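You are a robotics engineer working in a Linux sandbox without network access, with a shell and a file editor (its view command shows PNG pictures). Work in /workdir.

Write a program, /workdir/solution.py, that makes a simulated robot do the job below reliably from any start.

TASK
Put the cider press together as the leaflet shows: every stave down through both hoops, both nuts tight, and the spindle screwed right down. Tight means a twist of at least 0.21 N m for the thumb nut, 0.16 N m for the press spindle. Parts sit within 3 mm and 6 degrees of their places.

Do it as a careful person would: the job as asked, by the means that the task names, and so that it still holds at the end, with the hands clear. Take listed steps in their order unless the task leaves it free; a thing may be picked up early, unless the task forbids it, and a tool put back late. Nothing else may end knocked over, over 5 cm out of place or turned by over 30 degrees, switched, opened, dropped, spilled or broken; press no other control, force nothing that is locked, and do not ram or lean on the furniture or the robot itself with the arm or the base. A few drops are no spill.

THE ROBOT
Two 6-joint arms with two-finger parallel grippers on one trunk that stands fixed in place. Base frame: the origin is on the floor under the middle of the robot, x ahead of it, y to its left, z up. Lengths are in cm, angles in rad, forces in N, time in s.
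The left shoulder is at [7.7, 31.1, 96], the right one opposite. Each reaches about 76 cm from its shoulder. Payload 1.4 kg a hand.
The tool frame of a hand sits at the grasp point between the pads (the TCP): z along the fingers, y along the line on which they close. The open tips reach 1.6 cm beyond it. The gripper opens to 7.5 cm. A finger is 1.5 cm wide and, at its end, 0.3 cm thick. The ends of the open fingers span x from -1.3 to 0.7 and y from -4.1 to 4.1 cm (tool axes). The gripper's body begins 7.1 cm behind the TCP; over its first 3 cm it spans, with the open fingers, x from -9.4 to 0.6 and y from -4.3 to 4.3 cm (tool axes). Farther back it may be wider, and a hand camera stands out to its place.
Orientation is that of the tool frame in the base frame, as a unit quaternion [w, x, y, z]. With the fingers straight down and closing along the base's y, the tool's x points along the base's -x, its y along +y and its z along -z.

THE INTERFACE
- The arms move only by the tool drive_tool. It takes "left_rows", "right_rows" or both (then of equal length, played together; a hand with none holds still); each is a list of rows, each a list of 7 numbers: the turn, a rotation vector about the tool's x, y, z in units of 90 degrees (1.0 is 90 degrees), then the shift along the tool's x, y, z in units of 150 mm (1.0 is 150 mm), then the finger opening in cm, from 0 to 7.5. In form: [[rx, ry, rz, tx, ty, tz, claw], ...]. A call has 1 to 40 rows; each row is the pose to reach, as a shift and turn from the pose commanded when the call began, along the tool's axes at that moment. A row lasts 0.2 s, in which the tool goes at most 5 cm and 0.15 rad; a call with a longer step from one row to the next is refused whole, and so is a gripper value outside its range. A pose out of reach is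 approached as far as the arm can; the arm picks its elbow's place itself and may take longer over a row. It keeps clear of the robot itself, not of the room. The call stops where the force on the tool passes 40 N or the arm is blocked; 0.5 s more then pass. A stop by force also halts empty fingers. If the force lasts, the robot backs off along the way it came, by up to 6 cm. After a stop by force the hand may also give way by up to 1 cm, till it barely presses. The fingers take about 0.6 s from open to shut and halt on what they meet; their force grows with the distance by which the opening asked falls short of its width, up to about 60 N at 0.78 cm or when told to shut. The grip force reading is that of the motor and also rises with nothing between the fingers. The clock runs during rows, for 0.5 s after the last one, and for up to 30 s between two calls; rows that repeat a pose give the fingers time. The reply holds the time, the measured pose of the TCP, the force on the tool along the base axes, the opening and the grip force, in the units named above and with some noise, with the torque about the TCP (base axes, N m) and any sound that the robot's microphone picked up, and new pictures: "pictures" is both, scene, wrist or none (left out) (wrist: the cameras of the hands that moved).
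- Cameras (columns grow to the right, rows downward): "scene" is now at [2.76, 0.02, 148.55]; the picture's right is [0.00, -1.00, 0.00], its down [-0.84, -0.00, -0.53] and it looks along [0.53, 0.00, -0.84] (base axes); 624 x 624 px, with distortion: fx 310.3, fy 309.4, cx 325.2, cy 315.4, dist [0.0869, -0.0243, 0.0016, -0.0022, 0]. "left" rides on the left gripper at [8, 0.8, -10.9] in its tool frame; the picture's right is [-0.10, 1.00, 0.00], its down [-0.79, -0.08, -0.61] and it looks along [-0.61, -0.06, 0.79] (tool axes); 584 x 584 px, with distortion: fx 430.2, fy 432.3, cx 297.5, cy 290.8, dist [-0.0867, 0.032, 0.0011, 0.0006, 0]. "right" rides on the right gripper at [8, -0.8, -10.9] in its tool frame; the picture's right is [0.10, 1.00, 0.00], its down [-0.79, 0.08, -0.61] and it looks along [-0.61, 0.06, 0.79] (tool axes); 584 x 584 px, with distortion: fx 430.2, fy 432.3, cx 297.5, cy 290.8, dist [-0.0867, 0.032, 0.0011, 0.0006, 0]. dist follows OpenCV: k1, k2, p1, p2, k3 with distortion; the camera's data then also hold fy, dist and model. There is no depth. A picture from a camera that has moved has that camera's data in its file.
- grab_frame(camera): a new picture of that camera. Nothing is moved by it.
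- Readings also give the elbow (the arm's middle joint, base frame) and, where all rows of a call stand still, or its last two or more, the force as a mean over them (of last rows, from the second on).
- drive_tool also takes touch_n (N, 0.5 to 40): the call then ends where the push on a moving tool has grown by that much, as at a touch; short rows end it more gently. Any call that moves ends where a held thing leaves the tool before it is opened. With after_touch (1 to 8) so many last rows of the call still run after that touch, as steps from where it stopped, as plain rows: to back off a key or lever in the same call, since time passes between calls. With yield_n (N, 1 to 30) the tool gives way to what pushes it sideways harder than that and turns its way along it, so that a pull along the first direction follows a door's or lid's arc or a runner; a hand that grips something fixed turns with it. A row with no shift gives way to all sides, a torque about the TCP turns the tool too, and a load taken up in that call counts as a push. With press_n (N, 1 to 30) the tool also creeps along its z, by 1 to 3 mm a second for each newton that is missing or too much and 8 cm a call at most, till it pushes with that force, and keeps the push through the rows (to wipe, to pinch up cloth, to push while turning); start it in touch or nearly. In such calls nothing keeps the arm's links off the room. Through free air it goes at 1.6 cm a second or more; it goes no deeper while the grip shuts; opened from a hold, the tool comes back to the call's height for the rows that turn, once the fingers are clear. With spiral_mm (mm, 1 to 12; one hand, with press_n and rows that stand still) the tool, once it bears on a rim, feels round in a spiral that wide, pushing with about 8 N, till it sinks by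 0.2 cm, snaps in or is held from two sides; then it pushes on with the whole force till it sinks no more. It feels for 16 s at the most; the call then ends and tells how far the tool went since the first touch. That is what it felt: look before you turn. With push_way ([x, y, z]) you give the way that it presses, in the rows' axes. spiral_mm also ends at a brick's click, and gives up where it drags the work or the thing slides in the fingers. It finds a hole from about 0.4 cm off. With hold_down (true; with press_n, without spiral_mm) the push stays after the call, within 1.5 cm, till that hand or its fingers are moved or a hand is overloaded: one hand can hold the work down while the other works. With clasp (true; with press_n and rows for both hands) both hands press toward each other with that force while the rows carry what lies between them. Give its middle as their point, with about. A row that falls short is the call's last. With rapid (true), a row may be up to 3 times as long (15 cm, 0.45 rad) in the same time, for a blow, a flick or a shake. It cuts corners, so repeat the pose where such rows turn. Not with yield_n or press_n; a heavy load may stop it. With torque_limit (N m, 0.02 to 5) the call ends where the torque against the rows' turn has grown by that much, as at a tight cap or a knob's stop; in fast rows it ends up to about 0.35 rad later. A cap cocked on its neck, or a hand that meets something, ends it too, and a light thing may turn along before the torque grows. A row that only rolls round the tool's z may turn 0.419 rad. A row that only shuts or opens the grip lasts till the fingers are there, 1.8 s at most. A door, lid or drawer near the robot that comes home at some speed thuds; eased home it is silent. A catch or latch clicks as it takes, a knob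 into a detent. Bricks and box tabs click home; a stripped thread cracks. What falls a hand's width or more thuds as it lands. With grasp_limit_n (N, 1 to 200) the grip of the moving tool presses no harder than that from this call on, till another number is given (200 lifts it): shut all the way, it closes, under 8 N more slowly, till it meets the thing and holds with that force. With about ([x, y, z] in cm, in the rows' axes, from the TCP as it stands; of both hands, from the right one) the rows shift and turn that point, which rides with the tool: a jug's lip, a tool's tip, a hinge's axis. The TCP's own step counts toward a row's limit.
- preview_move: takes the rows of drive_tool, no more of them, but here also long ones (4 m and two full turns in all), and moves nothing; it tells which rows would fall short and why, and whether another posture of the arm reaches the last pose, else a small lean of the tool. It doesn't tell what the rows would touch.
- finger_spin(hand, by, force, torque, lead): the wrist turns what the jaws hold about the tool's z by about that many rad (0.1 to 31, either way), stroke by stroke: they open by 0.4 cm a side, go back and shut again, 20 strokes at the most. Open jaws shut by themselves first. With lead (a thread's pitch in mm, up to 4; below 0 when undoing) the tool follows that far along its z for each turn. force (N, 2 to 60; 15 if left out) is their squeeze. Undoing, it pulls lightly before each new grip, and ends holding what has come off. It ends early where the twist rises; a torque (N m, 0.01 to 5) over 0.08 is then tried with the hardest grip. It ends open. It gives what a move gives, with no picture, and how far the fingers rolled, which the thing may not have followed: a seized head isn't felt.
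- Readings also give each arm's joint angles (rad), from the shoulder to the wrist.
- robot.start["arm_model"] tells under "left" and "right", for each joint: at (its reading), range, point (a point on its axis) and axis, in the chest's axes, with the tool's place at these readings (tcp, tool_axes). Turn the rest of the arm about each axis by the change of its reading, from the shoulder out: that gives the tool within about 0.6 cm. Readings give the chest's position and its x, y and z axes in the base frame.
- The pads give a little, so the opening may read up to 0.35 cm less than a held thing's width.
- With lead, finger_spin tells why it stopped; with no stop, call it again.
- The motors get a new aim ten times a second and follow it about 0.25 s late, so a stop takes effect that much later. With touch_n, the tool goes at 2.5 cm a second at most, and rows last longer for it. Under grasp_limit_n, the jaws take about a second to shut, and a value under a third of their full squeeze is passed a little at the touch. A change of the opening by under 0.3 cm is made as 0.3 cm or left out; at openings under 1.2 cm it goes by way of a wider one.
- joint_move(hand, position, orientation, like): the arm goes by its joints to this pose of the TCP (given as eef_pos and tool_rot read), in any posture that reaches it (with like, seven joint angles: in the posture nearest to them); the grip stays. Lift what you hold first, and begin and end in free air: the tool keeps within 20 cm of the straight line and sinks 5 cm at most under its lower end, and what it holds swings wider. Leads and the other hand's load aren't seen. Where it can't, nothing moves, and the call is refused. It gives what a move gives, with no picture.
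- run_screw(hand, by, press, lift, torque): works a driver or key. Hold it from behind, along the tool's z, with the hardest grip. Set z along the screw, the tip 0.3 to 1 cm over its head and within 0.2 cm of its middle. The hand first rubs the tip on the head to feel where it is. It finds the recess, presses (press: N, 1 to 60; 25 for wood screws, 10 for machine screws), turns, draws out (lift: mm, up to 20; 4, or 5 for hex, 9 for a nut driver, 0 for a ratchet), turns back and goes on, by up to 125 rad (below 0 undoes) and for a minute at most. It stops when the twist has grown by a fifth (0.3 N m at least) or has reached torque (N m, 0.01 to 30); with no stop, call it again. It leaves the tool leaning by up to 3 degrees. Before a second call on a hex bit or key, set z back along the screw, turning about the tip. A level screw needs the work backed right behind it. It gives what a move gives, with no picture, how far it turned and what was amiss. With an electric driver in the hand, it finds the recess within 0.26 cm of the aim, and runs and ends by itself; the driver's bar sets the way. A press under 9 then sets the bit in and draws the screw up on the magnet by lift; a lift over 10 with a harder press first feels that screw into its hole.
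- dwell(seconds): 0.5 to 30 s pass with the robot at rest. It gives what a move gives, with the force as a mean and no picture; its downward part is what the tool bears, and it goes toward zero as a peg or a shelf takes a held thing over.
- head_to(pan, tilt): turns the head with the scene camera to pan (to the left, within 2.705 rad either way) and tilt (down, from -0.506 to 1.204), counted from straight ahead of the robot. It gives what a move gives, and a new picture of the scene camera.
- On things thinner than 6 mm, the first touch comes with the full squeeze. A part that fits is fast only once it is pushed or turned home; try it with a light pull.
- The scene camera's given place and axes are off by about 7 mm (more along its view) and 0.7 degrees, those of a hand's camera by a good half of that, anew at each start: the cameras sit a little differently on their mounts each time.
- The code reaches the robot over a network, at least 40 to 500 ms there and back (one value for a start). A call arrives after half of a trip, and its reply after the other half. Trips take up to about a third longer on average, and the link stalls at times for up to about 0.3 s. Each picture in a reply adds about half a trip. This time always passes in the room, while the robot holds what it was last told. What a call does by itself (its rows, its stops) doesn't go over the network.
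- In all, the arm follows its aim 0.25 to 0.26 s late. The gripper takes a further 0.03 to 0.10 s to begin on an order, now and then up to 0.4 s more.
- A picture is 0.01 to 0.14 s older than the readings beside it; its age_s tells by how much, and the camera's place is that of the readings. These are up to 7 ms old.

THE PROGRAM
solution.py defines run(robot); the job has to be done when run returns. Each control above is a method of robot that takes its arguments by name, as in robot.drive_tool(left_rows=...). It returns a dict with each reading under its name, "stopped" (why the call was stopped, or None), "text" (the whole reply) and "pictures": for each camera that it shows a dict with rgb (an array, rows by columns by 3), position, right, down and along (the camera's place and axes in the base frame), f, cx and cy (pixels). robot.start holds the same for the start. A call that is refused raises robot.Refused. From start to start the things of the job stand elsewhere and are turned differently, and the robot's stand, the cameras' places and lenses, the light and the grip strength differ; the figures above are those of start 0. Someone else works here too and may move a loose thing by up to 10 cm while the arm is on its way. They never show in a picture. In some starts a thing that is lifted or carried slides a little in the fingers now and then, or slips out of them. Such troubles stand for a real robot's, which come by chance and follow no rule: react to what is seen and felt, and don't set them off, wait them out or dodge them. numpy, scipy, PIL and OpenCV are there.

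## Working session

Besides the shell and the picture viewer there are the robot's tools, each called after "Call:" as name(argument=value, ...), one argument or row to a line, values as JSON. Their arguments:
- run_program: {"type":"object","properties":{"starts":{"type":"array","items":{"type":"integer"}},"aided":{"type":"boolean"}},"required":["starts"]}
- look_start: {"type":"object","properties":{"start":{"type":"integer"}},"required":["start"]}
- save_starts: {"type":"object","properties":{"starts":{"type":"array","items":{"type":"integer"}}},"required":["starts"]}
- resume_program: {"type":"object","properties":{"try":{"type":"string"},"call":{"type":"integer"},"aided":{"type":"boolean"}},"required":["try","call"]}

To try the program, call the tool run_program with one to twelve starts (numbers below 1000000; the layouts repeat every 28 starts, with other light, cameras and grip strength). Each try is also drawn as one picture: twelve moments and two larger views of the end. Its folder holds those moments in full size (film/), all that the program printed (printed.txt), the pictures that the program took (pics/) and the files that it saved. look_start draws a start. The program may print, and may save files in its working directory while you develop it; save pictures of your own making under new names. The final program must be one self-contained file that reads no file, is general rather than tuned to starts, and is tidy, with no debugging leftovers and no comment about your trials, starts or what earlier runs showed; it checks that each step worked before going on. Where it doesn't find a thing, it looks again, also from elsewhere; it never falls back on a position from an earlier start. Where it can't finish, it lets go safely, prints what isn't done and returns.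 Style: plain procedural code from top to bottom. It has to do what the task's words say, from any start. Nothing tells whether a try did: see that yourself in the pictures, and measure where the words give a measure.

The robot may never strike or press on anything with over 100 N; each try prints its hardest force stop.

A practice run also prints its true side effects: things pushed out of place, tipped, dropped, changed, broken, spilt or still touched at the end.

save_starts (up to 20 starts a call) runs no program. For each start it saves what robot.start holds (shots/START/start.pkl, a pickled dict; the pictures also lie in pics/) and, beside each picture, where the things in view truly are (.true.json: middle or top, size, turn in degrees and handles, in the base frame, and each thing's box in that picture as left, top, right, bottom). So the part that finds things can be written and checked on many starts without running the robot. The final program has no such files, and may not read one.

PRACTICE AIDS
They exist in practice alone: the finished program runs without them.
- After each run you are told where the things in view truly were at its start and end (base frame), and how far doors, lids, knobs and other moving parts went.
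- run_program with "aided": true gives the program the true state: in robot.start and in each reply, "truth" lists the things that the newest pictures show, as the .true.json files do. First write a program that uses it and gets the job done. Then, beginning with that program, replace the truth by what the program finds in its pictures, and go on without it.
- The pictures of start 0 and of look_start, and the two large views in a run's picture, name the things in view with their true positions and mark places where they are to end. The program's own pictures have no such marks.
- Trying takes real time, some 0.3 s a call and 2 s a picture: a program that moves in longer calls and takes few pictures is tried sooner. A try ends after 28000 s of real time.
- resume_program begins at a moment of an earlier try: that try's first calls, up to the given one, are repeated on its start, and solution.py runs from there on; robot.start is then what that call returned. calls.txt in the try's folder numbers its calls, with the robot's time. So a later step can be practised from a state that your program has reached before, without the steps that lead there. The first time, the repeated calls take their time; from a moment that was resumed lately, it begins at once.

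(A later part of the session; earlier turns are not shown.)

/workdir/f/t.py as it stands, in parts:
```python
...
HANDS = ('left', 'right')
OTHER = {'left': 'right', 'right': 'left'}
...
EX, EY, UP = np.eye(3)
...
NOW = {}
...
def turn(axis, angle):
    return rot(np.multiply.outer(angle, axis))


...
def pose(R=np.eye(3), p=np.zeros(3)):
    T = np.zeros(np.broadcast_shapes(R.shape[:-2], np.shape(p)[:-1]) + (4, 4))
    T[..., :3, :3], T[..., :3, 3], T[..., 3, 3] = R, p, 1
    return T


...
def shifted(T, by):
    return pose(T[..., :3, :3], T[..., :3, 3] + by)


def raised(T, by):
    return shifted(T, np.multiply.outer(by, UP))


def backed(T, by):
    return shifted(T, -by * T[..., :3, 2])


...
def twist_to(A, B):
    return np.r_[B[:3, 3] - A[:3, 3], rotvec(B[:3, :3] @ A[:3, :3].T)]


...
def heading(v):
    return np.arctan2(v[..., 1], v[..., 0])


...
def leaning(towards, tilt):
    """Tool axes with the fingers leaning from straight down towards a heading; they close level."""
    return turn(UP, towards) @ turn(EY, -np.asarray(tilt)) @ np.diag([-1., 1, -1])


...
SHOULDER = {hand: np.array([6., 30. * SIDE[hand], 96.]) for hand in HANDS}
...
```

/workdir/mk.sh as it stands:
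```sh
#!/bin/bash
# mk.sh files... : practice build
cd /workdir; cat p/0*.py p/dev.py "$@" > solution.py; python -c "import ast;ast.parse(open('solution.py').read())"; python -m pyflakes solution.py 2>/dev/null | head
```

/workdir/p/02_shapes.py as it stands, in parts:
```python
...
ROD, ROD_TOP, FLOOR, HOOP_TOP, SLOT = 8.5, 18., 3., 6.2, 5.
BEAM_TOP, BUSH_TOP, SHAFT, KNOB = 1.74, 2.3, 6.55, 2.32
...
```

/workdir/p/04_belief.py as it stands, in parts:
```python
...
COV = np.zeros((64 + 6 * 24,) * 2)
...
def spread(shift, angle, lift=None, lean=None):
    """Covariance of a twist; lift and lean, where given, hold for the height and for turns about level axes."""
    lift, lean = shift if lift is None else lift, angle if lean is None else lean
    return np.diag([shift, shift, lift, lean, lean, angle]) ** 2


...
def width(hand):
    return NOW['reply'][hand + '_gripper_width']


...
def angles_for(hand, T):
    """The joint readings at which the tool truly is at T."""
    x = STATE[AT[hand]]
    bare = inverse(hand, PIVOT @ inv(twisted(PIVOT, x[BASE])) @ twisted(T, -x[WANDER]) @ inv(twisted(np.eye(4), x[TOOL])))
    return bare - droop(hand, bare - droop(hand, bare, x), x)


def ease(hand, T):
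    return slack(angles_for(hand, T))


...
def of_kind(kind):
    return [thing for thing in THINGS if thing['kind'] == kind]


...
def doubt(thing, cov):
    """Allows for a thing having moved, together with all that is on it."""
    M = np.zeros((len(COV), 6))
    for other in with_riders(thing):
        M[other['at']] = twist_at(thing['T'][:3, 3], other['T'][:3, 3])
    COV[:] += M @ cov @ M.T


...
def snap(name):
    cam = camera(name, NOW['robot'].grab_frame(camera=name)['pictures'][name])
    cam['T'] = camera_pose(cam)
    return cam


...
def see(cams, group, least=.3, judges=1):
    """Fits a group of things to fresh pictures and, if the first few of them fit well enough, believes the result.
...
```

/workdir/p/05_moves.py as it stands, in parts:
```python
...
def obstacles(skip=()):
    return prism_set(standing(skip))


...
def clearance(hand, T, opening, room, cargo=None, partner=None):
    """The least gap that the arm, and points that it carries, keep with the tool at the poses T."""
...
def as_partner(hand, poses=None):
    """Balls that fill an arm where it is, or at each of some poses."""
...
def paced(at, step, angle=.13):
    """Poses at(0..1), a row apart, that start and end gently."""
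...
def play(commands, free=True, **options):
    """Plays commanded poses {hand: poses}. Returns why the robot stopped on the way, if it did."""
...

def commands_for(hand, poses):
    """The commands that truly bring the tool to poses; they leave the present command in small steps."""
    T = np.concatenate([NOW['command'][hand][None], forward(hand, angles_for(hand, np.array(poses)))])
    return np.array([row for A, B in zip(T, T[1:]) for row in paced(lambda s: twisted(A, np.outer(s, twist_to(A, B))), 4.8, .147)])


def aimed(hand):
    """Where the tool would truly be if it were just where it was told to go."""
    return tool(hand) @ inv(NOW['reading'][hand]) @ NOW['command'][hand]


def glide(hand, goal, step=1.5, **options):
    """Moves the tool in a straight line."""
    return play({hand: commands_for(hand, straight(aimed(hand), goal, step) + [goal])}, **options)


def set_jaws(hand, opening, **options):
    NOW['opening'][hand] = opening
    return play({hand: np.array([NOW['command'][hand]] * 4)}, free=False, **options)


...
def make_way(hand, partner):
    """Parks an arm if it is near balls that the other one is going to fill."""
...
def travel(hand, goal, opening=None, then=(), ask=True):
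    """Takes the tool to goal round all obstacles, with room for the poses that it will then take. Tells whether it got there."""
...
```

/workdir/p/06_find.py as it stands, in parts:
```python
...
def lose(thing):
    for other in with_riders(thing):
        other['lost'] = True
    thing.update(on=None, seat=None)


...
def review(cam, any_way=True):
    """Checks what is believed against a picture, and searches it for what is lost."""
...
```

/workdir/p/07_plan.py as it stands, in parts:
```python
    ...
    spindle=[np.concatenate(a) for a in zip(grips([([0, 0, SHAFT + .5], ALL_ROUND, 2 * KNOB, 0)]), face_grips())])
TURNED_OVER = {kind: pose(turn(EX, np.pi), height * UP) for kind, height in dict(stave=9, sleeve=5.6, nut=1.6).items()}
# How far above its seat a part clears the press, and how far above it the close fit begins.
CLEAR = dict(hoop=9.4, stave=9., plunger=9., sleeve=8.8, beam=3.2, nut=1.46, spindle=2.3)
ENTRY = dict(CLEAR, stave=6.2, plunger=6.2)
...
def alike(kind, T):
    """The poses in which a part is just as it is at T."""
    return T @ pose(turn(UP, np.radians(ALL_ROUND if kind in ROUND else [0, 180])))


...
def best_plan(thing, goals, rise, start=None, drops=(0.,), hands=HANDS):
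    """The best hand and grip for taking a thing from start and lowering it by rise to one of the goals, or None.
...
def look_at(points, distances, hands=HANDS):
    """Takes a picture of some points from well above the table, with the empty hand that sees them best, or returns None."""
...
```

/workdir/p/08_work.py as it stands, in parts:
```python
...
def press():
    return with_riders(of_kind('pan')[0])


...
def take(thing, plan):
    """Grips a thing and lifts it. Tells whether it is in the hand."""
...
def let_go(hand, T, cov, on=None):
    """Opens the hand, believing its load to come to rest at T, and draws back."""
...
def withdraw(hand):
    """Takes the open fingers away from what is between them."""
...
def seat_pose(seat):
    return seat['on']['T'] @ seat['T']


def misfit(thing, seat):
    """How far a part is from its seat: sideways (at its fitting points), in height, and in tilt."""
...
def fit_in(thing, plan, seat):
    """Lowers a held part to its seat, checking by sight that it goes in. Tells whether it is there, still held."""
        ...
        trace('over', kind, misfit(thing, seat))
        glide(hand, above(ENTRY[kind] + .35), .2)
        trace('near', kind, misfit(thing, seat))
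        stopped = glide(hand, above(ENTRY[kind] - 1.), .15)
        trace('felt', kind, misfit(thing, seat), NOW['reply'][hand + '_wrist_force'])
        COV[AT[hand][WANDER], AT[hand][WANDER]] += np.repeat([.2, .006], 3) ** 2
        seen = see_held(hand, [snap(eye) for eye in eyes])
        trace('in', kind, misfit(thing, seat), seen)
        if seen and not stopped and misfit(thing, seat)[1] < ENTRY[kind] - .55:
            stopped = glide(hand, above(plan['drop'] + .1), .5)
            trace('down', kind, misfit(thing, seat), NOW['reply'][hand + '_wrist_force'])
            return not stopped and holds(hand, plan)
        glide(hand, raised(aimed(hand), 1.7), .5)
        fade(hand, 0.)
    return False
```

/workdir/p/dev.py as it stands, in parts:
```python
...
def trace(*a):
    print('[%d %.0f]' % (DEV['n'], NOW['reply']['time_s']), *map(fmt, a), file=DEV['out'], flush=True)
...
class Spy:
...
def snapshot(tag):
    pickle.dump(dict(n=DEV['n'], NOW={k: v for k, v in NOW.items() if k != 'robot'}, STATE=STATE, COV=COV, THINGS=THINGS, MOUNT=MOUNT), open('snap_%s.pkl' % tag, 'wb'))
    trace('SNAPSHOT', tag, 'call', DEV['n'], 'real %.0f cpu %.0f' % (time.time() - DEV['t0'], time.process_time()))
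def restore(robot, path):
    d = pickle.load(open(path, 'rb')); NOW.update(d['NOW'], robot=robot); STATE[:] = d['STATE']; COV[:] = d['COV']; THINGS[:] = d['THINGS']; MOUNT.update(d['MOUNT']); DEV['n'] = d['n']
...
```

Call:
resume_program(
  try="016_start22",
  call=233,
  aided=true,
)

```text
start 22: the program ran to its end; ended at 916 s after 166 calls; force stops 0; side effects: none; picture: runs/017_start22/film.png
truly, at the start (base frame, cm): press pan middle [45.1, 7.0, 83.0], turned -83.0 degrees; hoop frame middle [55.4, -29.9, 77.1], turned -100.0 degrees; stave middle [36.3, 51.1, 79.1], turned -88.0 degrees; stave middle [36.5, 46.5, 79.1], turned -88.0 degrees; stave middle [36.7, 41.9, 79.1], turned -88.0 degrees; stave middle [36.9, 37.3, 79.1], turned -88.0 degrees; stave middle [37.1, 32.7, 79.1], turned -88.0 degrees; stave middle [41.5, 51.3, 79.1], turned -88.0 degrees; stave middle [41.7, 46.7, 79.1], turned -88.0 degrees; stave middle [41.9, 42.1, 79.1], turned -88.0 degrees; stave middle [42.1, 37.5, 79.1], turned -88.0 degrees; stave middle [42.3, 33.0, 79.1], turned -88.0 degrees; wooden plunger middle [34.1, -13.1, 79.2], turned -85.0 degrees; crossbeam middle [26.5, 8.4, 75.1], turned 90.0 degrees; spacer sleeve middle [32.6, -31.6, 76.8], turned -50.0 degrees; spacer sleeve middle [26.5, -12.8, 76.8], turned 81.0 degrees
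truly, at the end (base frame, cm): press pan middle [45.1, 7.0, 83.0], turned -83.0 degrees; hoop frame middle [46.5, 7.1, 80.2], turned -83.0 degrees; stave middle [47.1, 2.1, 81.5], turned -173.0 degrees; stave middle [49.9, 3.4, 81.5], turned -137.0 degrees; stave middle [51.4, 6.2, 81.5], turned -100.0 degrees; stave middle [36.9, 37.3, 79.1], turned -88.0 degrees; stave middle [37.1, 32.7, 79.1], turned -88.0 degrees; stave middle [41.5, 51.3, 79.1], turned -88.0 degrees; stave middle [41.7, 46.7, 79.1], turned -88.0 degrees; stave middle [41.9, 42.1, 79.1], turned -88.0 degrees; stave middle [42.1, 37.5, 79.1], turned -88.0 degrees; stave middle [42.3, 33.0, 79.1], turned -88.0 degrees; wooden plunger middle [46.5, 7.1, 82.2], turned -109.0 degrees; crossbeam middle [46.5, 7.1, 90.0], turned 97.0 degrees; spacer sleeve middle [45.4, 15.6, 86.2], turned -43.0 degrees; spacer sleeve middle [47.6, -1.3, 86.0], turned 42.0 degrees
```

```bash
cd /workdir && cut -c1-200 runs/017_start22/out.txt | grep -v "see[0-9]\|truth"
```

```text
[234 438] newkey left_mean force [0.03, -0.15, 0.01]
[234 438] newkey right_mean force [-2.4, -2.21, -0.64]
[236 444] newkey taken 
[236 444] back 0 True (0.04 0.73 0.00) F (-1.50 -0.40 -0.80) M (0.01 -0.08 0.01) w 4.54 None
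[237 448] shut (0.04 0.73 0.00) F (-3.80 -2.00 0.00) M (0.08 -0.09 0.00) w 2.88 None
[238 452] turn (0.04 0.73 0.00) F (-1.30 -4.10 -3.30) M (-0.04 -0.02 0.04) w 2.88 None
[241 461] shut (0.04 0.73 0.00) F (-3.00 -1.50 0.30) M (0.08 -0.11 -0.03) w 2.92 None
[242 465] turn (0.04 0.73 0.00) F (4.60 3.50 2.30) M (0.04 0.03 0.06) w 2.92 None
[245 474] shut (0.04 0.73 0.00) F (3.10 1.70 1.70) M (-0.15 0.13 0.00) w 2.95 None
[246 479] turn (0.04 0.73 0.00) F (-4.10 -6.00 -0.90) M (0.05 -0.01 0.06) w 2.95 None
[249 485] back 3 True (0.04 0.59 0.00) F (-4.00 -1.90 -0.60) M (-0.02 -0.02 -0.01) w 4.64 None
[250 488] shut (0.04 0.59 0.00) F (2.10 1.10 3.60) M (-0.07 0.07 0.01) w 2.88 None
[251 492] turn (0.04 0.59 0.00) F (-4.70 -3.90 -3.50) M (-0.02 -0.02 0.06) w 2.92 None
[254 501] shut (0.04 0.59 0.00) F (-0.40 0.20 -0.90) M (-0.05 0.01 0.02) w 2.88 None
[255 506] turn (0.04 0.59 0.00) F (-2.90 -3.60 -2.20) M (-0.03 0.05 0.03) w 2.88 None
[258 514] shut (0.04 0.59 0.00) F (-4.00 -1.70 -0.60) M (0.05 -0.08 -0.02) w 2.92 None
[259 518] turn (0.04 0.59 0.00) F (-2.40 -3.60 -3.40) M (-0.04 0.08 0.06) w 2.92 None
[262 525] back 6 True (0.03 0.45 0.01) F (-4.00 -2.20 -0.90) M (0.02 -0.03 0.01) w 4.64 None
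[263 528] shut (0.03 0.45 0.01) F (-0.60 -0.60 0.60) M (0.02 -0.02 0.02) w 2.92 None
[264 532] turn (0.03 0.45 0.01) F (2.80 2.10 2.10) M (0.06 0.07 0.06) w 2.92 None
[267 541] shut (0.03 0.45 0.01) F (2.00 1.20 1.00) M (0.00 -0.03 0.00) w 2.88 None
[268 546] turn (0.03 0.45 0.01) F (-3.00 -3.70 -4.00) M (-0.01 0.04 0.02) w 2.88 None
[271 554] shut (0.03 0.45 0.01) F (-0.90 0.40 0.00) M (0.01 -0.02 -0.02) w 2.92 None
[272 559] turn (0.03 0.45 0.01) F (-1.90 -2.80 -1.30) M (-0.10 0.06 -0.01) w 2.92 None
[275 565] back 9 True (0.04 0.32 0.01) F (-5.40 -2.10 -0.60) M (0.00 -0.06 -0.05) w 4.61 None
[276 568] shut (0.04 0.32 0.01) F (3.10 1.60 1.20) M (-0.08 0.10 0.01) w 2.92 None
[277 573] turn (0.04 0.32 0.01) F (4.60 5.20 3.20) M (0.02 0.13 0.10) w 2.92 None
[280 582] shut (0.04 0.32 0.01) F (-3.10 -1.90 -0.40) M (0.06 -0.02 0.04) w 2.88 None
[281 586] turn (0.04 0.32 0.01) F (-3.20 -4.50 -4.10) M (0.06 -0.10 0.01) w 2.88 None
[284 595] shut (0.04 0.32 0.01) F (-1.10 -0.90 0.30) M (0.04 -0.11 0.00) w 2.95 None
[285 599] turn (0.04 0.32 0.01) F (-3.80 -2.60 -2.10) M (0.17 -0.06 0.03) w 2.92 None
[288 605] back 12 True (0.04 0.19 0.01) F (0.60 1.40 0.70) M (-0.01 -0.02 -0.01) w 4.61 None
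[289 608] shut (0.04 0.19 0.01) F (-0.90 1.10 -0.10) M (-0.01 -0.01 -0.01) w 2.92 None
[290 614] turn (0.04 0.19 0.01) F (4.30 3.20 1.90) M (0.04 0.11 0.16) w 2.92 None
[293 620] back 13 True (0.03 0.17 0.01) F (2.80 1.40 0.80) M (0.05 0.05 -0.01) w 4.61 None
[294 623] shut (0.03 0.17 0.01) F (2.20 2.30 2.10) M (-0.10 0.10 -0.07) w 2.88 None
[295 630] turn (0.03 0.17 0.01) F (4.30 3.00 1.40) M (0.02 0.13 0.14) w 2.88 None
[298 636] back 14 True (0.03 0.16 0.01) F (6.30 3.70 1.90) M (-0.01 0.04 -0.04) w 4.57 None
[299 639] shut (0.03 0.16 0.01) F (4.20 1.50 1.60) M (-0.04 0.03 0.01) w 2.95 None
[300 646] turn (0.03 0.16 0.01) F (-2.20 -3.60 -1.90) M (0.06 0.02 0.09) w 2.92 None
[303 652] back 15 True (0.02 0.16 0.01) F (-4.30 -1.40 -1.00) M (-0.01 -0.02 -0.02) w 4.61 None
[304 655] shut (0.02 0.16 0.01) F (1.20 0.90 0.80) M (-0.05 -0.09 0.00) w 2.95 None
[305 662] turn (0.02 0.16 0.01) F (-3.60 -5.20 -0.40) M (0.14 -0.04 0.14) w 2.92 None
[308 669] back 16 True (0.02 0.15 0.01) F (-6.60 -2.20 -2.20) M (0.04 -0.01 -0.04) w 4.64 None
[309 672] shut (0.02 0.15 0.01) F (-3.40 -1.70 0.20) M (-0.04 -0.07 0.01) w 2.92 None
[310 679] turn (0.02 0.15 0.01) F (-4.50 -5.20 -1.40) M (0.05 0.00 0.22) w 2.95 None
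[313 685] back 17 True (0.02 0.15 0.01) F (-4.40 -1.90 -1.90) M (0.00 -0.05 0.01) w 4.64 None
[314 688] shut (0.02 0.15 0.01) F (3.20 1.90 2.50) M (-0.06 0.12 0.03) w 2.88 None
[315 695] turn (0.02 0.15 0.01) F (4.50 4.10 3.40) M (0.08 0.04 0.20) w 2.92 None
[318 701] back 18 True (0.03 0.14 0.01) F (-6.40 -1.80 -1.70) M (-0.03 -0.03 -0.06) w 4.64 None
[319 704] shut (0.03 0.14 0.01) F (1.50 1.10 0.90) M (0.03 -0.13 -0.01) w 2.88 None
[320 711] turn (0.03 0.14 0.01) F (-4.10 -4.40 -2.60) M (0.09 -0.04 0.27) w 2.92 None
[323 717] back 19 True (0.03 0.15 0.01) F (3.60 1.50 0.40) M (-0.01 0.03 0.01) w 4.61 None
[324 720] shut (0.03 0.15 0.01) F (1.60 1.20 2.10) M (-0.02 0.07 -0.03) w 2.88 None
[325 727] turn (0.03 0.15 0.01) F (-2.50 -4.10 0.30) M (0.04 -0.03 0.18) w 2.88 None
[328 733] back 20 True (0.03 0.14 0.01) F (3.40 2.40 0.30) M (-0.02 -0.01 -0.03) w 4.61 None
[329 736] shut (0.03 0.14 0.01) F (-1.30 -2.50 0.40) M (0.00 -0.05 -0.04) w 3.17 None
[330 743] turn (0.03 0.14 0.01) F (-0.30 -1.10 -0.30) M (-0.01 0.00 0.15) w 2.92 None
[333 750] back 21 True (0.03 0.14 0.01) F (-4.60 -1.70 -1.10) M (-0.03 -0.01 0.00) w 4.64 None
[334 753] shut (0.03 0.14 0.01) F (-1.10 -0.40 -0.30) M (0.02 0.06 0.06) w 2.88 None
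[335 759] turn (0.03 0.14 0.01) F (-3.50 -4.30 -0.20) M (0.13 -0.07 0.24) w 2.92 None
[338 766] back 22 True (0.04 0.14 0.01) F (4.70 3.10 1.60) M (-0.05 0.04 -0.02) w 4.61 None
[339 769] shut (0.04 0.14 0.01) F (2.10 1.10 0.80) M (-0.07 -0.01 -0.02) w 2.88 None
[340 776] turn (0.04 0.14 0.01) F (1.80 1.90 1.20) M (0.04 0.07 0.27) w 2.92 None
[343 782] back 23 True (0.04 0.14 0.01) F (4.70 2.50 1.00) M (-0.01 0.09 -0.04) w 4.61 None
[344 785] shut (0.04 0.14 0.01) F (1.90 1.80 0.60) M (-0.05 0.09 -0.03) w 2.88 None
[345 792] turn (0.04 0.14 0.01) F (-2.90 -4.30 -2.20) M (-0.02 0.03 0.22) w 2.92 None
[348 798] back 24 True (0.05 0.14 0.01) F (3.30 1.90 1.30) M (-0.02 -0.02 0.00) w 4.61 None
[349 801] shut (0.05 0.14 0.01) F (-3.00 -1.90 0.30) M (-0.02 -0.09 -0.02) w 2.88 None
[350 808] turn (0.05 0.14 0.01) F (-0.30 -0.40 -1.90) M (0.04 -0.03 0.19) w 2.92 None
[351 810] SNAPSHOT s call 351 real 808 cpu 10
[352 812] shut (0.05 0.14 0.01) F (3.30 2.20 2.90) M (-0.04 0.07 0.08) w 2.92 None
[353 818] step 1 (0.05 0.14 0.01) F (1.90 2.50 0.40) M (0.00 -0.01 0.11) w 2.92 None
[354 820] step 2 (0.05 0.14 0.01) F (-4.00 1.90 -0.70) M (0.00 -0.05 0.02) w 2.48 None
[355 820] newkey stopped in row 3 (right hand) the held thing left the tool; the commanded pose is now the measured one
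[355 822] STOP (right) stopped in row 3 (right hand): the held thing left the tool; the commanded pose is now the measured one ((-1.70 1.60 -0.50))
[355 822] step 0 (0.05 0.14 0.01) F (-1.70 1.60 -0.50) M (0.08 -0.06 0.03) w 0.00 stopped in row 3 (right hand): the held thing left the tool; the commanded pose is now the measured one
[356 824] step 0 (0.05 0.14 0.01) F (6.40 5.90 1.60) M (0.01 0.00 0.12) w 0.00 None
[357 826] step 0 (0.05 0.14 0.01) F (1.70 0.70 0.00) M (0.09 -0.05 0.03) w 0.00 None
[358 828] step 0 (0.05 0.14 0.01) F (0.70 -0.70 -0.70) M (0.05 -0.02 0.01) w 0.00 None
[359 830] step -0 (0.05 0.14 0.01) F (-1.20 -2.80 1.70) M (0.06 0.00 0.00) w 0.00 None
[360 832] step -1 (0.05 0.14 0.01) F (1.30 0.50 5.40) M (-0.02 0.05 0.04) w 0.00 None
[363 838] backTrue (0.05 0.14 0.01) F (-3.70 -1.20 -1.30) M (0.02 -0.01 -0.03) w 4.61 None
[364 841] shut (0.05 0.14 0.01) F (3.70 2.10 3.80) M (-0.09 0.07 -0.02) w 2.88 None
[365 843] step 1 (0.05 0.14 0.01) F (3.80 1.30 1.20) M (-0.01 0.04 0.16) w 2.92 None
[366 846] step 1 (0.05 0.14 0.01) F (2.70 2.30 3.20) M (0.02 0.08 0.12) w 2.88 None
[367 848] step 2 (0.05 0.14 0.01) F (2.90 1.30 2.40) M (-0.02 -0.07 0.16) w 2.92 None
[368 850] step 1 (0.05 0.14 0.01) F (3.40 2.70 -0.30) M (-0.02 0.09 0.08) w 2.88 None
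[369 852] step 1 (0.05 0.14 0.01) F (-2.00 -1.50 -1.00) M (0.01 -0.05 0.16) w 2.92 None
[370 854] step 1 (0.05 0.14 0.01) F (-1.90 -1.90 -1.70) M (0.07 0.00 0.13) w 2.88 None
[371 856] step 1 (0.05 0.14 0.01) F (-1.50 -1.80 -1.00) M (-0.04 0.03 0.14) w 2.92 None
[372 858] step 1 (0.05 0.14 0.01) F (-4.60 -6.60 -2.40) M (0.15 -0.01 0.19) w 2.88 None
[375 864] backTrue (0.05 0.13 0.01) F (2.80 0.90 1.60) M (-0.03 0.00 -0.03) w 4.57 None
[376 867] shut (0.05 0.13 0.01) F (-3.40 -1.60 -0.50) M (0.07 -0.12 0.00) w 2.92 None
[377 869] step 2 (0.05 0.13 0.01) F (-1.10 -1.00 -1.90) M (0.06 -0.11 0.20) w 2.88 None
[378 871] step 1 (0.05 0.13 0.01) F (4.00 1.40 0.50) M (-0.03 0.00 0.10) w 2.92 None
[379 873] step 2 (0.05 0.13 0.01) F (0.00 0.80 -1.90) M (0.01 -0.14 0.23) w 2.92 None
[380 875] step 1 (0.05 0.13 0.01) F (-3.10 -3.10 -5.30) M (0.00 -0.09 0.08) w 2.92 None
[381 877] step 2 (0.05 0.13 0.01) F (2.90 0.70 -1.10) M (-0.05 0.06 0.27) w 2.92 None
[382 880] step 1 (0.05 0.13 0.01) F (-1.50 -2.40 -2.50) M (0.12 0.00 0.12) w 2.92 None
[383 882] step 1 (0.05 0.13 0.01) F (-1.40 -2.30 -1.80) M (-0.03 0.05 0.19) w 2.92 None
[384 884] step 1 (0.05 0.13 0.01) F (-2.80 -2.50 -1.20) M (0.02 0.01 0.06) w 2.92 None
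[387 890] backTrue (0.06 0.13 0.01) F (-4.00 -1.50 -1.20) M (-0.01 -0.01 -0.01) w 4.61 None
[388 893] shut (0.06 0.13 0.01) F (-3.10 -1.20 1.20) M (0.01 -0.15 -0.01) w 2.95 None
[389 895] step 1 (0.06 0.13 0.01) F (-5.30 -2.10 -0.10) M (0.08 -0.05 0.16) w 2.88 None
[390 897] step 1 (0.06 0.13 0.01) F (2.60 0.60 2.10) M (0.02 -0.11 0.14) w 2.95 None
[391 899] step 2 (0.06 0.13 0.01) F (-0.30 -0.70 -0.40) M (0.04 -0.03 0.18) w 2.88 None
[392 901] step 1 (0.06 0.13 0.01) F (2.80 0.80 2.60) M (-0.06 0.02 0.14) w 2.92 None
[393 903] step 2 (0.06 0.13 0.01) F (-3.00 -4.60 -0.50) M (0.10 -0.02 0.23) w 2.88 None
[394 906] step 1 (0.06 0.13 0.01) F (-2.70 -3.00 0.10) M (0.04 0.01 0.16) w 2.92 None
[395 908] step 1 (0.06 0.13 0.01) F (-1.50 -2.80 -2.20) M (-0.08 0.05 0.21) w 2.92 None
[396 910] step 1 (0.06 0.13 0.01) F (-2.80 -4.70 -1.70) M (0.08 -0.02 0.10) w 2.92 None
[399 916] backTrue (0.05 0.14 0.01) F (-3.40 -1.60 -0.80) M (-0.04 -0.03 0.00) w 4.61 None
[399 916] SNAPSHOT t call 399 real 1014 cpu 12
```

```bash
cd /workdir
python - <<'E'
s = open('p/07_plan.py').read()
s = s.replace("TURNED_OVER = {kind: pose(turn(EX, np.pi), height * UP) for kind, height in dict(stave=9, sleeve=5.6, nut=1.6).items()}",
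              "TURNED_OVER = {kind: pose(turn(EX, np.pi), height * UP) for kind, height in dict(stave=9, sleeve=5.6).items()}")
s = s.replace("beam=3.2, nut=1.46, spindle=2.3)", "beam=3.2, nut=1.4, spindle=3.6)")
open('p/07_plan.py', 'w').write(s)
s = open('p/08_work.py').read()
s = s.replace("misfit(thing, seat)[1] < ENTRY[kind] - .55:", "misfit(thing, seat)[1] < ENTRY[kind] - .55 * min(ENTRY[kind] - plan['drop'], 1):")
open('p/08_work.py', 'w').write(s)
s = open('p/05_moves.py').read()
s = s.replace('''def commands_for(hand, poses):
    """The commands that truly bring the tool to poses; they leave the present command in small steps."""''', '''def commands_for(hand, poses, angle=.147):
    """The commands that truly bring the tool to poses; they leave the present command in small steps."""''').replace("4.8, .147)])", "4.8, angle)])")
s = s.replace("[NOW['command'][hand]] * 4)}", "[NOW['command'][hand]] * 2)}")
open('p/05_moves.py', 'w').write(s)
E
cat > p/09_screw.py <<'E'


# ---------------------------------------------------------------- screwing

# Pitch, height above the seat at which the thread takes, height and width of the wheel, and the twist that counts as tight.
THREAD = dict(nut=dict(pitch=.125, start=.72, wheel=1.08, across=3., tight=.21),
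              spindle=dict(pitch=.175, start=1.3, wheel=SHAFT + .6, across=2 * KNOB, tight=.16))


def swung(T, centre, angles):
    """T turned about the upright line through centre."""
    return pose(turn(UP, angles), centre) @ shifted(T, -centre)


def swings(hand, T, centre, opening, room, heights):
    """The ranges of angles (from, to) through which the tool can be swung clockwise from T, at each of some heights."""
    angles = np.radians(np.arange(200, -201, -5))
    poses = raised(swung(T, centre, angles), np.array(heights)[:, None])
    good = ease(hand, poses).min(0) > .06
    good[good] = clearance(hand, poses[:, good], opening, room).min(0, initial=9) > .2
    good[1:] &= np.abs(np.diff(angles_for(hand, poses[0]), axis=0)).max(1) < .2
    ends = np.flatnonzero(np.diff(np.r_[0, good, 0])).reshape(-1, 2)
    return np.c_[angles[ends[:, 0]], angles[ends[:, 1] - 1]]


def swing(hand, T, centre, first, last, sink=0., pace=.14, **options):
    """Sets the jaws as last asked, then swings the tool from one angle to another while it sinks."""
    poses = paced(lambda s: raised(swung(T, centre, first + s * (last - first)), -sink * s), 5, pace)
    commands = np.concatenate([NOW['command'][hand][None], commands_for(hand, poses, max(1.3 * pace, .147) if pace > .14 else .147)])
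    return play({hand: commands}, rapid=pace > .14, **options)


def start_thread(thing, seat):
    """Presses a held part lightly on the start of its thread and turns it back and then forward, as far as the arm goes."""
    hand, centre = thing['hand'], seat_pose(seat)[:3, 3]
    T = raised(aimed(hand), -.45)
    for first, last in swings(hand, T, centre, width(hand) + 1., obstacles([thing]), [.3, .6]):
        if first >= 0 >= last:
            make_way(OTHER[hand], as_partner(hand, swung(T, centre, np.linspace(first, last, 6))))
            swing(hand, raised(T, .4), centre, 0, first, free=False)
            swing(hand, T, centre, first, last, free=False, torque_limit=.4)
            trace('started', np.degrees(first), np.degrees(last), NOW['reply'][hand + '_wrist_force'], NOW['reply'][hand + '_ft_torque'])


def stroke_plan(thing, seat):
    """The hand and tilt with the longest stroke on a threaded part, or None."""
    thread, room, plans = THREAD[thing['kind']], obstacles([thing]), []
    centre = seat_pose(seat)[:3, 3] + thread['wheel'] * UP
    for hand in HANDS:
        for tilt in np.radians(np.arange(10, 61, 10)):
            R = leaning(heading(centre - SHOULDER[hand]), tilt)
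            for first, last in swings(hand, backed(pose(R, centre), 1.), centre, thread['across'] + 1.6, room, [0, thread['start'] + .5]):
                plans.append(dict(hand=hand, R=turn(UP, (first + last) / 2) @ R, half=min((first - last) / 2, 1.75), tilt=tilt))
    return max(plans, key=lambda plan: plan['half'] - .2 * plan['tilt'], default=None)


def gauge(hand, thing, seat):
    """Measures how far a threaded part still is above its seat; None if it is not seen."""
    for lift in (.1, .5):
        before = COV.copy()
        doubt(thing, spread(.02, .005, lift))
        doubt(of_kind('pan')[0], spread(lift / 2, lift / 20, 0, 0))
        if see([snap(hand)], [thing] + [other for other in press() if other is not thing], .33):
            return misfit(thing, seat)[1]
        COV[:] = before
    return None
E
cat > p/x5.py <<'E'
def state(hand, t, seat, tag):
    r = NOW['reply']; trace(tag, misfit(t, seat), 'F', r[hand + '_wrist_force'], 'M', r[hand + '_ft_torque'], 'w', width(hand), r['stopped'])
def run(robot):
    robot = Spy(robot); restore(robot, '/workdir/runs/017_start22/snap_t.pkl')
    pan = of_kind('pan')[0]
    n0, n1 = sorted(of_kind('nut'), key=lambda t: -t['T'][2, 3]); n0['on'] = pan
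    withdraw('right')
    sp = of_kind('spindle')[0]; p = sp['T'][:3, 3]; lose(sp)
    review(look_at(p + np.r_[np.eye(3), -np.eye(3)] * [4, 4, 0], [24, 30]), False); trace('spindle', sp['lost'], sp['T'])
    for t, seat, n in ((n1, dict(on=pan, T=pose(p=[-ROD, 0, 16.68])), 0), (sp, dict(on=pan, T=pose(p=[0, 0, 13.5])), 0)):
        kind = t['kind']; th = THREAD[kind]
        for _ in range(3):
            plan = best_plan(t, alike(kind, seat_pose(seat)), CLEAR[kind], drops=(th['start'],))
            trace('PLAN', plan and (plan['hand'], plan['worth'], plan['across'], np.degrees(np.arccos(-plan['grip'][2, 2]))))
            if not plan: snapshot('noplan'); return
            if take(t, plan): break
            if t['lost']:
                review(look_at(t['T'][:3, 3] + np.r_[np.eye(3), -np.eye(3)] * [8, 8, 0], [30, 38]), False); trace('found', t['lost'], t['T'][:3, 3])
        hand = t['hand']; snapshot('taken' + kind)
        ok = fit_in(t, plan, seat); trace('FIT', ok); snapshot('fit' + kind)
        if not ok or kind == 'spindle': return
        start_thread(t, seat)
        let_go(hand, raised(seat_pose(seat), th['start']), spread(.03, .005, .15), pan)
        plan = stroke_plan(t, seat); hand, half = plan['hand'], plan['half']; trace('STROKE', hand, np.degrees(2 * half), np.degrees(plan['tilt']))
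        def centre(h): return seat_pose(seat)[:3, 3] + (th['wheel'] + h) * UP
        def grip(h): return backed(pose(plan['R'], centre(h)), 1.)
        h = misfit(t, seat)[1]
        trace('travel', travel(hand, backed(grip(h), 4), th['across'] + 1.6, then=swung(grip(h), centre(h), np.linspace(-half, half, 6))))
        h = gauge(hand, t, seat); state(hand, t, seat, 'gauge')
        glide(hand, grip(h + .2), 1.); at = 0
        for k in range(20):
            NOW['opening'][hand] = th['across'] + 1.6
            swing(hand, grip(h + .2), centre(h), at, half, .2, pace=.3); at = -half
            if k % 3 == 0: h = gauge(hand, t, seat); state(hand, t, seat, 'gauge')
            if h < .02: break
            NOW['opening'][hand] = 0.; sink = th['pitch'] * half / np.pi
            stopped = swing(hand, grip(h), centre(h), half, -half, sink, pace=.14 if k < 3 else .22, free=False, grasp_limit_n=15); state(hand, t, seat, 'turn')
            h -= sink
        snapshot('down')
        for force in (15, 30, 45, 200):
            set_jaws(hand, 0., grasp_limit_n=force); aa = half - np.arange(5) * .25
            for p, q in zip(aa, aa[1:]):
                swing(hand, grip(h), centre(h), p, q, pace=.08, free=False); state(hand, t, seat, 'force %d lag %.1f' % (force, np.degrees(twist_to(NOW['command'][hand], NOW['reading'][hand])[5])))
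            NOW['opening'][hand] = th['across'] + 1.6
            swing(hand, grip(h + .2), centre(h), aa[-1], half, .2, pace=.3); h = gauge(hand, t, seat); state(hand, t, seat, 'gauge')
        withdraw(hand); snapshot('tight')
E
./mk.sh p/x5.py
```

```text
(no output)
```

Call:
resume_program(
  try="017_start22",
  call=399,
  aided=true,
)

```text
start 22: the program ran to its end; ended at 1185 s after 107 calls; force stops 0; side effects: none; picture: runs/018_start22/film.png
truly, at the start (base frame, cm): press pan middle [45.1, 7.0, 83.0], turned -83.0 degrees; hoop frame middle [55.4, -29.9, 77.1], turned -100.0 degrees; stave middle [36.3, 51.1, 79.1], turned -88.0 degrees; stave middle [36.5, 46.5, 79.1], turned -88.0 degrees; stave middle [36.7, 41.9, 79.1], turned -88.0 degrees; stave middle [36.9, 37.3, 79.1], turned -88.0 degrees; stave middle [37.1, 32.7, 79.1], turned -88.0 degrees; stave middle [41.5, 51.3, 79.1], turned -88.0 degrees; stave middle [41.7, 46.7, 79.1], turned -88.0 degrees; stave middle [41.9, 42.1, 79.1], turned -88.0 degrees; stave middle [42.1, 37.5, 79.1], turned -88.0 degrees; stave middle [42.3, 33.0, 79.1], turned -88.0 degrees; wooden plunger middle [34.1, -13.1, 79.2], turned -85.0 degrees; crossbeam middle [26.5, 8.4, 75.1], turned 90.0 degrees; spacer sleeve middle [32.6, -31.6, 76.8], turned -50.0 degrees; spacer sleeve middle [26.5, -12.8, 76.8], turned 81.0 degrees
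truly, at the end (base frame, cm): press pan middle [45.1, 7.0, 83.0], turned -83.0 degrees; hoop frame middle [46.5, 7.1, 80.1], turned -83.0 degrees; stave middle [47.1, 2.1, 81.5], turned -173.0 degrees; stave middle [49.9, 3.5, 81.5], turned -137.0 degrees; stave middle [51.4, 6.2, 81.5], turned -100.0 degrees; stave middle [36.9, 37.3, 79.1], turned -88.0 degrees; stave middle [37.1, 32.7, 79.1], turned -88.0 degrees; stave middle [41.5, 51.3, 79.1], turned -88.0 degrees; stave middle [41.7, 46.7, 79.1], turned -88.0 degrees; stave middle [41.9, 42.1, 79.1], turned -88.0 degrees; stave middle [42.1, 37.5, 79.1], turned -88.0 degrees; stave middle [42.3, 33.0, 79.1], turned -88.0 degrees; wooden plunger middle [46.5, 7.1, 82.2], turned -109.0 degrees; crossbeam middle [46.5, 7.2, 90.0], turned 97.0 degrees; spacer sleeve middle [45.4, 15.6, 86.0], turned -43.0 degrees; spacer sleeve middle [47.6, -1.2, 86.0], turned 42.0 degrees
```

```bash
cd /workdir; cut -c1-200 runs/018_start22/out.txt | grep -v "see[0-9]\|truth\| spot "
```

```text
[400 916] newkey right joints allow a turn about the tool's z of [0.349, -0.873]
[401 918] newkey left joints allow a turn about the tool's z of [1.92, -2.269]
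[402 921] spindle True [[0.02 0.00 -1.00 52.34]
 [-0.99 -0.14 -0.02 23.77]
 [-0.14 0.99 0.00 76.30]
 [0.00 0.00 0.00 1.00]]
[402 921] PLAN (right 0.75 3.00 45.00)
[405 932] at grip nut [0.02 -0.08 0.10 0.00 -0.00 0.01] (-0.30 0.40 -0.20)
[406 932] newkey left_mean force [-1.22, -0.09, -0.12]
[406 932] newkey right_mean force [-0.2, 0.37, 0.19]
[406 934] width 2.95 3.00 15.80
[407 935] SNAPSHOT takennut call 407 real 843 cpu 3
[415 951] over nut (0.14 1.71 0.02)
[416 953] near nut (0.17 1.53 0.02)
[417 956] felt nut (0.38 1.27 0.03) (1.90 -0.60 6.10)
[419 956] in nut (0.30 1.32 0.01) True
[423 960] over nut (0.20 1.78 0.04)
[424 962] near nut (0.06 1.51 0.01)
[425 965] felt nut (0.18 0.73 0.01) (1.50 0.40 4.80)
[427 965] in nut (0.09 0.60 0.01) True
[428 967] down nut (0.05 0.69 0.01) (-4.20 -2.00 -3.30)
[428 967] FIT True
[428 967] SNAPSHOT fitnut call 428 real 900 cpu 5
[431 976] started 10.00 -75.00 (-4.10 -5.70 1.30) (0.03 -0.05 0.07)
[433 979] STROKE left 200.54 10.00
[435 990] travel True
[436 990] gauge (0.03 0.55 0.00) F (-0.70 0.20 -0.50) M (0.01 0.02 -0.01) w 4.61 None
[439 994] gauge (0.07 0.68 0.01) F (0.50 0.10 -1.80) M (0.03 -0.06 0.00) w 4.61 None
[440 1002] turn (0.07 0.68 0.01) F (-4.80 2.90 -0.20) M (0.08 -0.05 0.06) w 2.88 None
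[442 1014] turn (0.07 0.68 0.01) F (3.30 -0.80 0.80) M (0.07 0.06 0.05) w 2.92 None
[444 1025] turn (0.07 0.68 0.01) F (-3.30 1.70 -0.90) M (-0.07 -0.15 0.05) w 2.92 None
[446 1029] gauge (0.08 0.51 0.01) F (4.60 -1.50 0.60) M (-0.02 0.04 -0.03) w 4.61 None
[447 1035] turn (0.08 0.51 0.01) F (-2.30 0.20 0.00) M (-0.04 0.03 0.03) w 2.88 None
[449 1045] turn (0.08 0.51 0.01) F (2.50 -0.30 2.90) M (0.04 0.06 0.06) w 2.92 None
[451 1054] turn (0.08 0.51 0.01) F (-5.20 2.50 0.30) M (-0.06 -0.16 0.05) w 2.92 None
[453 1058] gauge (0.08 0.31 0.01) F (3.40 -0.80 1.10) M (-0.01 -0.04 -0.05) w 4.61 None
[454 1064] turn (0.08 0.31 0.01) F (1.80 -1.40 1.40) M (0.02 0.05 0.09) w 2.88 None
[456 1074] turn (0.08 0.31 0.01) F (-3.30 1.50 1.10) M (-0.08 -0.17 0.12) w 2.88 None
[458 1083] turn (0.08 0.31 0.01) F (4.90 -1.70 2.60) M (0.03 0.08 0.09) w 2.92 None
[460 1087] gauge (0.06 0.13 0.01) F (2.00 -0.30 -0.10) M (0.00 0.00 -0.04) w 4.64 None
[461 1093] turn (0.06 0.13 0.01) F (-0.30 0.30 0.50) M (-0.04 -0.01 0.15) w 2.88 None
[463 1103] turn (0.06 0.13 0.01) F (5.10 -1.60 0.90) M (0.03 0.11 0.01) w 2.88 None
[464 1106] SNAPSHOT down call 464 real 1118 cpu 6
[466 1111] force 15 lag 0.7 (0.06 0.13 0.01) F (-0.30 -0.30 0.20) M (0.01 0.04 0.08) w 2.92 None
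[467 1113] force 15 lag 1.1 (0.06 0.13 0.01) F (5.10 -1.70 2.30) M (0.09 0.13 0.22) w 2.88 None
[468 1115] force 15 lag 1.5 (0.06 0.13 0.01) F (-3.60 1.10 0.70) M (-0.03 -0.08 0.19) w 2.92 None
[469 1117] force 15 lag 1.0 (0.06 0.13 0.01) F (6.10 -1.70 1.50) M (0.10 0.18 0.01) w 2.92 None
[471 1119] gauge (0.04 0.08 0.01) F (-0.60 -0.90 -0.40) M (0.03 0.01 -0.02) w 4.61 None
[473 1123] force 30 lag 1.4 (0.04 0.08 0.01) F (-4.80 1.40 0.10) M (-0.09 -0.22 0.22) w 2.84 None
[474 1126] force 30 lag 1.6 (0.04 0.08 0.01) F (4.60 -1.70 -0.40) M (0.10 0.20 0.21) w 2.84 None
[475 1128] force 30 lag 2.1 (0.04 0.08 0.01) F (1.50 -1.70 -0.80) M (0.11 0.12 0.23) w 2.84 None
[476 1130] force 30 lag 2.0 (0.04 0.08 0.01) F (-6.80 2.00 0.70) M (-0.17 -0.19 0.33) w 2.84 None
[478 1132] gauge (0.03 0.07 0.00) F (-2.30 -0.70 -1.10) M (-0.03 0.01 0.01) w 4.54 None
[480 1136] force 45 lag 2.2 (0.03 0.07 0.00) F (0.40 -1.30 0.00) M (0.09 0.09 0.25) w 2.88 None
[481 1138] force 45 lag 2.3 (0.03 0.07 0.00) F (-2.30 -0.40 0.90) M (0.14 0.08 0.29) w 2.88 None
[482 1140] force 45 lag 2.6 (0.03 0.07 0.00) F (-5.70 1.10 1.30) M (-0.14 -0.14 0.35) w 2.88 None
[483 1142] force 45 lag 2.9 (0.03 0.07 0.00) F (-2.90 1.20 0.00) M (-0.07 -0.02 0.34) w 2.88 None
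[485 1144] gauge (0.02 0.05 0.00) F (2.30 -0.10 -0.10) M (-0.02 -0.02 -0.01) w 4.57 None
[487 1148] force 200 lag 1.2 (0.02 0.05 0.00) F (2.50 -0.40 1.90) M (-0.04 -0.12 0.16) w 2.81 None
[488 1150] force 200 lag 2.7 (0.02 0.05 0.00) F (3.40 -1.80 -0.20) M (0.23 0.18 0.38) w 2.81 None
[489 1152] force 200 lag 2.9 (0.02 0.05 0.00) F (2.00 -1.50 -0.30) M (-0.06 -0.05 0.44) w 2.81 None
[490 1154] force 200 lag 3.3 (0.02 0.05 0.00) F (-1.60 -1.10 0.00) M (0.22 0.13 0.48) w 2.81 None
[492 1156] gauge (0.01 0.05 0.00) F (-0.10 -0.40 -1.00) M (-0.04 -0.01 -0.02) w 4.61 None
[493 1159] SNAPSHOT tight call 493 real 1242 cpu 7
[493 1159] PLAN (left 0.51 4.64 37.50)
[497 1167] found False [52.36 23.88 76.33]
[497 1167] PLAN (left 0.51 4.64 37.50)
[501 1174] found True [52.37 23.88 76.33]
[501 1174] PLAN (left 0.51 4.64 37.50)
[505 1181] found False [52.37 23.84 76.34]
[505 1181] SNAPSHOT takenspindle call 505 real 1265 cpu 11
[506 1181] newkey left hand out of reach, approached as far as the arm can row 8 (row 8: joint 4 at its end (1 is at the shoulder); short by 1.2 cm and 0.1
[506 1185] STOP (left) left hand out of reach, approached as far as the arm can ((2.10 -1.60 0.30))
[506 1185] FIT False
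[506 1185] SNAPSHOT fitspindle call 506 real 1267 cpu 11
```

```bash
cd /workdir && grep -n "see[0-9]\| spot " runs/018_start22/out.txt | tail -50 | cut -c1-170; ls runs/018_start22/o | tail -12;  ls runs/018_start22/pics | tail -12
```

```text
57:[453 1058]   see11 l nut:144/0.46 pan:118/0.69 hoo:304/0.50 plu:8/0.57 sta:42/0.37 bea:284/0.63 sle:10/0.40 |u|=3.6
62:[460 1087]   see12 l nut:144/0.41 pan:119/0.68 hoo:299/0.51 plu:7/0.36 sta:42/0.52 bea:284/0.66 sle:8/0.52 |u|=3.4
71:[471 1119]   see13 l nut:145/0.41 pan:119/0.69 hoo:306/0.53 plu:8/0.38 sta:42/0.49 bea:285/0.65 sle:8/0.65 |u|=3.0
77:[478 1132]   see14 l nut:148/0.45 pan:117/0.69 hoo:285/0.53 plu:7/0.23 sta:37/0.49 bea:277/0.65 sle:12/0.56 |u|=2.7
83:[485 1144]   see15 l nut:145/0.41 pan:119/0.69 hoo:294/0.53 plu:7/0.34 sta:42/0.49 bea:279/0.64 sle:8/0.54 |u|=2.6
89:[492 1156]   see16 l nut:148/0.48 pan:119/0.71 hoo:302/0.52 plu:8/0.36 sta:41/0.48 bea:283/0.64 sle:11/0.49 |u|=2.5
93:[495 1165]   see17 l spi:141/0.27 |u|=0.5
94:[495 1165]   see18 l spi:142/0.29 |u|=1.0
95:[497 1167]   see19 l pan:161/0.67 hoo:1105/0.47 plu:117/0.55 bea:195/0.64 sle:6/0.81 rac:50/0.72 sta:20/0.61 sta:48/0.45 sta:24/0.34 sta:2/0.22 sta:79/0.56 sta:69/0.50
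96:[497 1167]     spot spindle [52.38 23.86 76.33] -88 0.90 0.43
97:[497 1167]     spot spindle [48.48 17.39 76.32] -149 0.11 0.04
98:[497 1167]     spot spindle [38.89 26.86 76.33] 63 0.33 0.14
99:[497 1167]     spot spindle [43.12 29.54 76.34] 22 -0.09 0.10
100:[497 1167]     spot spindle [94.58 -13.27 76.32] -30 0.41 0.04
101:[497 1167]     spot spindle [87.03 12.03 76.33] -162 0.34 0.08
102:[497 1167]     spot spindle [49.57 28.61 76.32] -43 0.37 0.08
103:[497 1167]     spot spindle [91.96 -10.23 76.33] -19 0.40 0.05
104:[497 1167]     spot spindle [87.75 25.69 76.33] 10 0.42 0.14
105:[497 1167]     spot spindle [89.19 -16.63 76.33] 180 0.37 0.03
106:[497 1167]     spot spindle [58.14 26.86 74.55] -180 -0.18 0.07
107:[497 1167]   see20 l spi:111/0.43 pan:161/0.67 hoo:1105/0.47 plu:117/0.56 bea:194/0.64 sle:6/0.82 rac:50/0.72 sta:20/0.62 sta:48/0.44 sta:24/0.33 sta:2/0.22 sta:79/0.
110:[499 1171]   see21 l spi:142/0.24 |u|=0.6
111:[499 1171]   see22 l spi:144/0.25 |u|=0.4
112:[501 1174]   see23 l pan:243/0.68 hoo:872/0.52 plu:86/0.56 bea:182/0.66 sle:28/0.81 rac:16/0.60 sta:21/0.25 sta:10/0.21 sta:35/0.49 sta:72/0.46 nut:75/0.53 blo:87/0.7
113:[501 1174]     spot spindle [38.38 21.30 76.32] 109 0.35 0.15
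114:[501 1174]     spot spindle [77.74 10.19 76.32] 161 0.37 0.08
115:[501 1174]     spot spindle [84.09 23.68 76.32] -19 0.39 0.11
116:[501 1174]     spot spindle [45.77 16.31 76.33] 179 -0.02 0.08
117:[501 1174]     spot spindle [52.26 22.48 76.33] -96 0.34 0.19
118:[501 1174]     spot spindle [83.10 9.40 76.34] 178 0.38 0.13
119:[501 1174]     spot spindle [79.29 26.51 76.33] -29 0.30 0.08
120:[501 1174]     spot spindle [73.73 8.79 76.32] 169 0.37 0.10
121:[501 1174]     spot spindle [75.06 27.45 76.32] 10 0.33 0.09
122:[501 1174]     spot spindle [49.46 18.19 76.32] -140 0.13 0.06
123:[501 1174]     spot spindle [57.66 27.06 74.54] -180 -0.31 0.08
126:[503 1178]   see24 l spi:147/0.25 |u|=0.7
127:[503 1178]   see25 l spi:147/0.24 |u|=0.3
128:[505 1181]   see26 l pan:247/0.67 hoo:869/0.51 plu:86/0.58 bea:182/0.66 sle:28/0.81 rac:16/0.60 sta:20/0.23 sta:10/0.25 sta:37/0.56 sta:73/0.49 nut:72/0.50 blo:87/0.7
129:[505 1181]     spot spindle [47.91 15.94 76.33] -159 -0.03 0.08
130:[505 1181]     spot spindle [84.80 23.41 76.32] -20 0.35 0.13
131:[505 1181]     spot spindle [79.90 26.72 76.32] -21 0.33 0.11
132:[505 1181]     spot spindle [79.97 9.86 76.32] 169 0.39 0.08
133:[505 1181]     spot spindle [52.35 23.84 76.34] -88 0.88 0.50
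134:[505 1181]     spot spindle [83.83 9.75 76.31] -178 0.35 0.14
135:[505 1181]     spot spindle [42.65 18.02 76.33] 149 -0.16 0.08
136:[505 1181]     spot spindle [78.37 11.77 76.32] 131 0.31 0.10
137:[505 1181]     spot spindle [75.06 7.08 76.32] 170 0.35 0.06
138:[505 1181]     spot spindle [71.71 8.96 76.33] 160 0.33 0.12
139:[505 1181]     spot spindle [57.63 27.09 74.54] -180 -0.31 0.08
140:[505 1181]   see27 l spi:123/0.50 pan:247/0.68 hoo:870/0.51 plu:86/0.58 bea:182/0.66 sle:28/0.81 rac:16/0.60 sta:20/0.23 sta:10/0.25 sta:37/0.56 sta:73/0.49 nut:72/0.
016.jpg
017.jpg
018.jpg
019.jpg
020.jpg
021.jpg
022.jpg
023.jpg
024.jpg
025.jpg
026.jpg
027.jpg
557_left.json
557_left.png
559_left.json
559_left.png
561_left.json
561_left.png
563_left.json
563_left.png
565_left.json
565_left.png
567_left.json
567_left.png
```

```bash
cd /workdir && python - <<'E'
import cv2, numpy as np
ims = [cv2.imread(f'runs/018_start22/o/{k:03d}.jpg') for k in (18, 23, 16)]
cv2.imwrite('v/a.png', np.hstack([im[450:1150, 250:900] for im in ims]))
E
```

```text
(no output)
```

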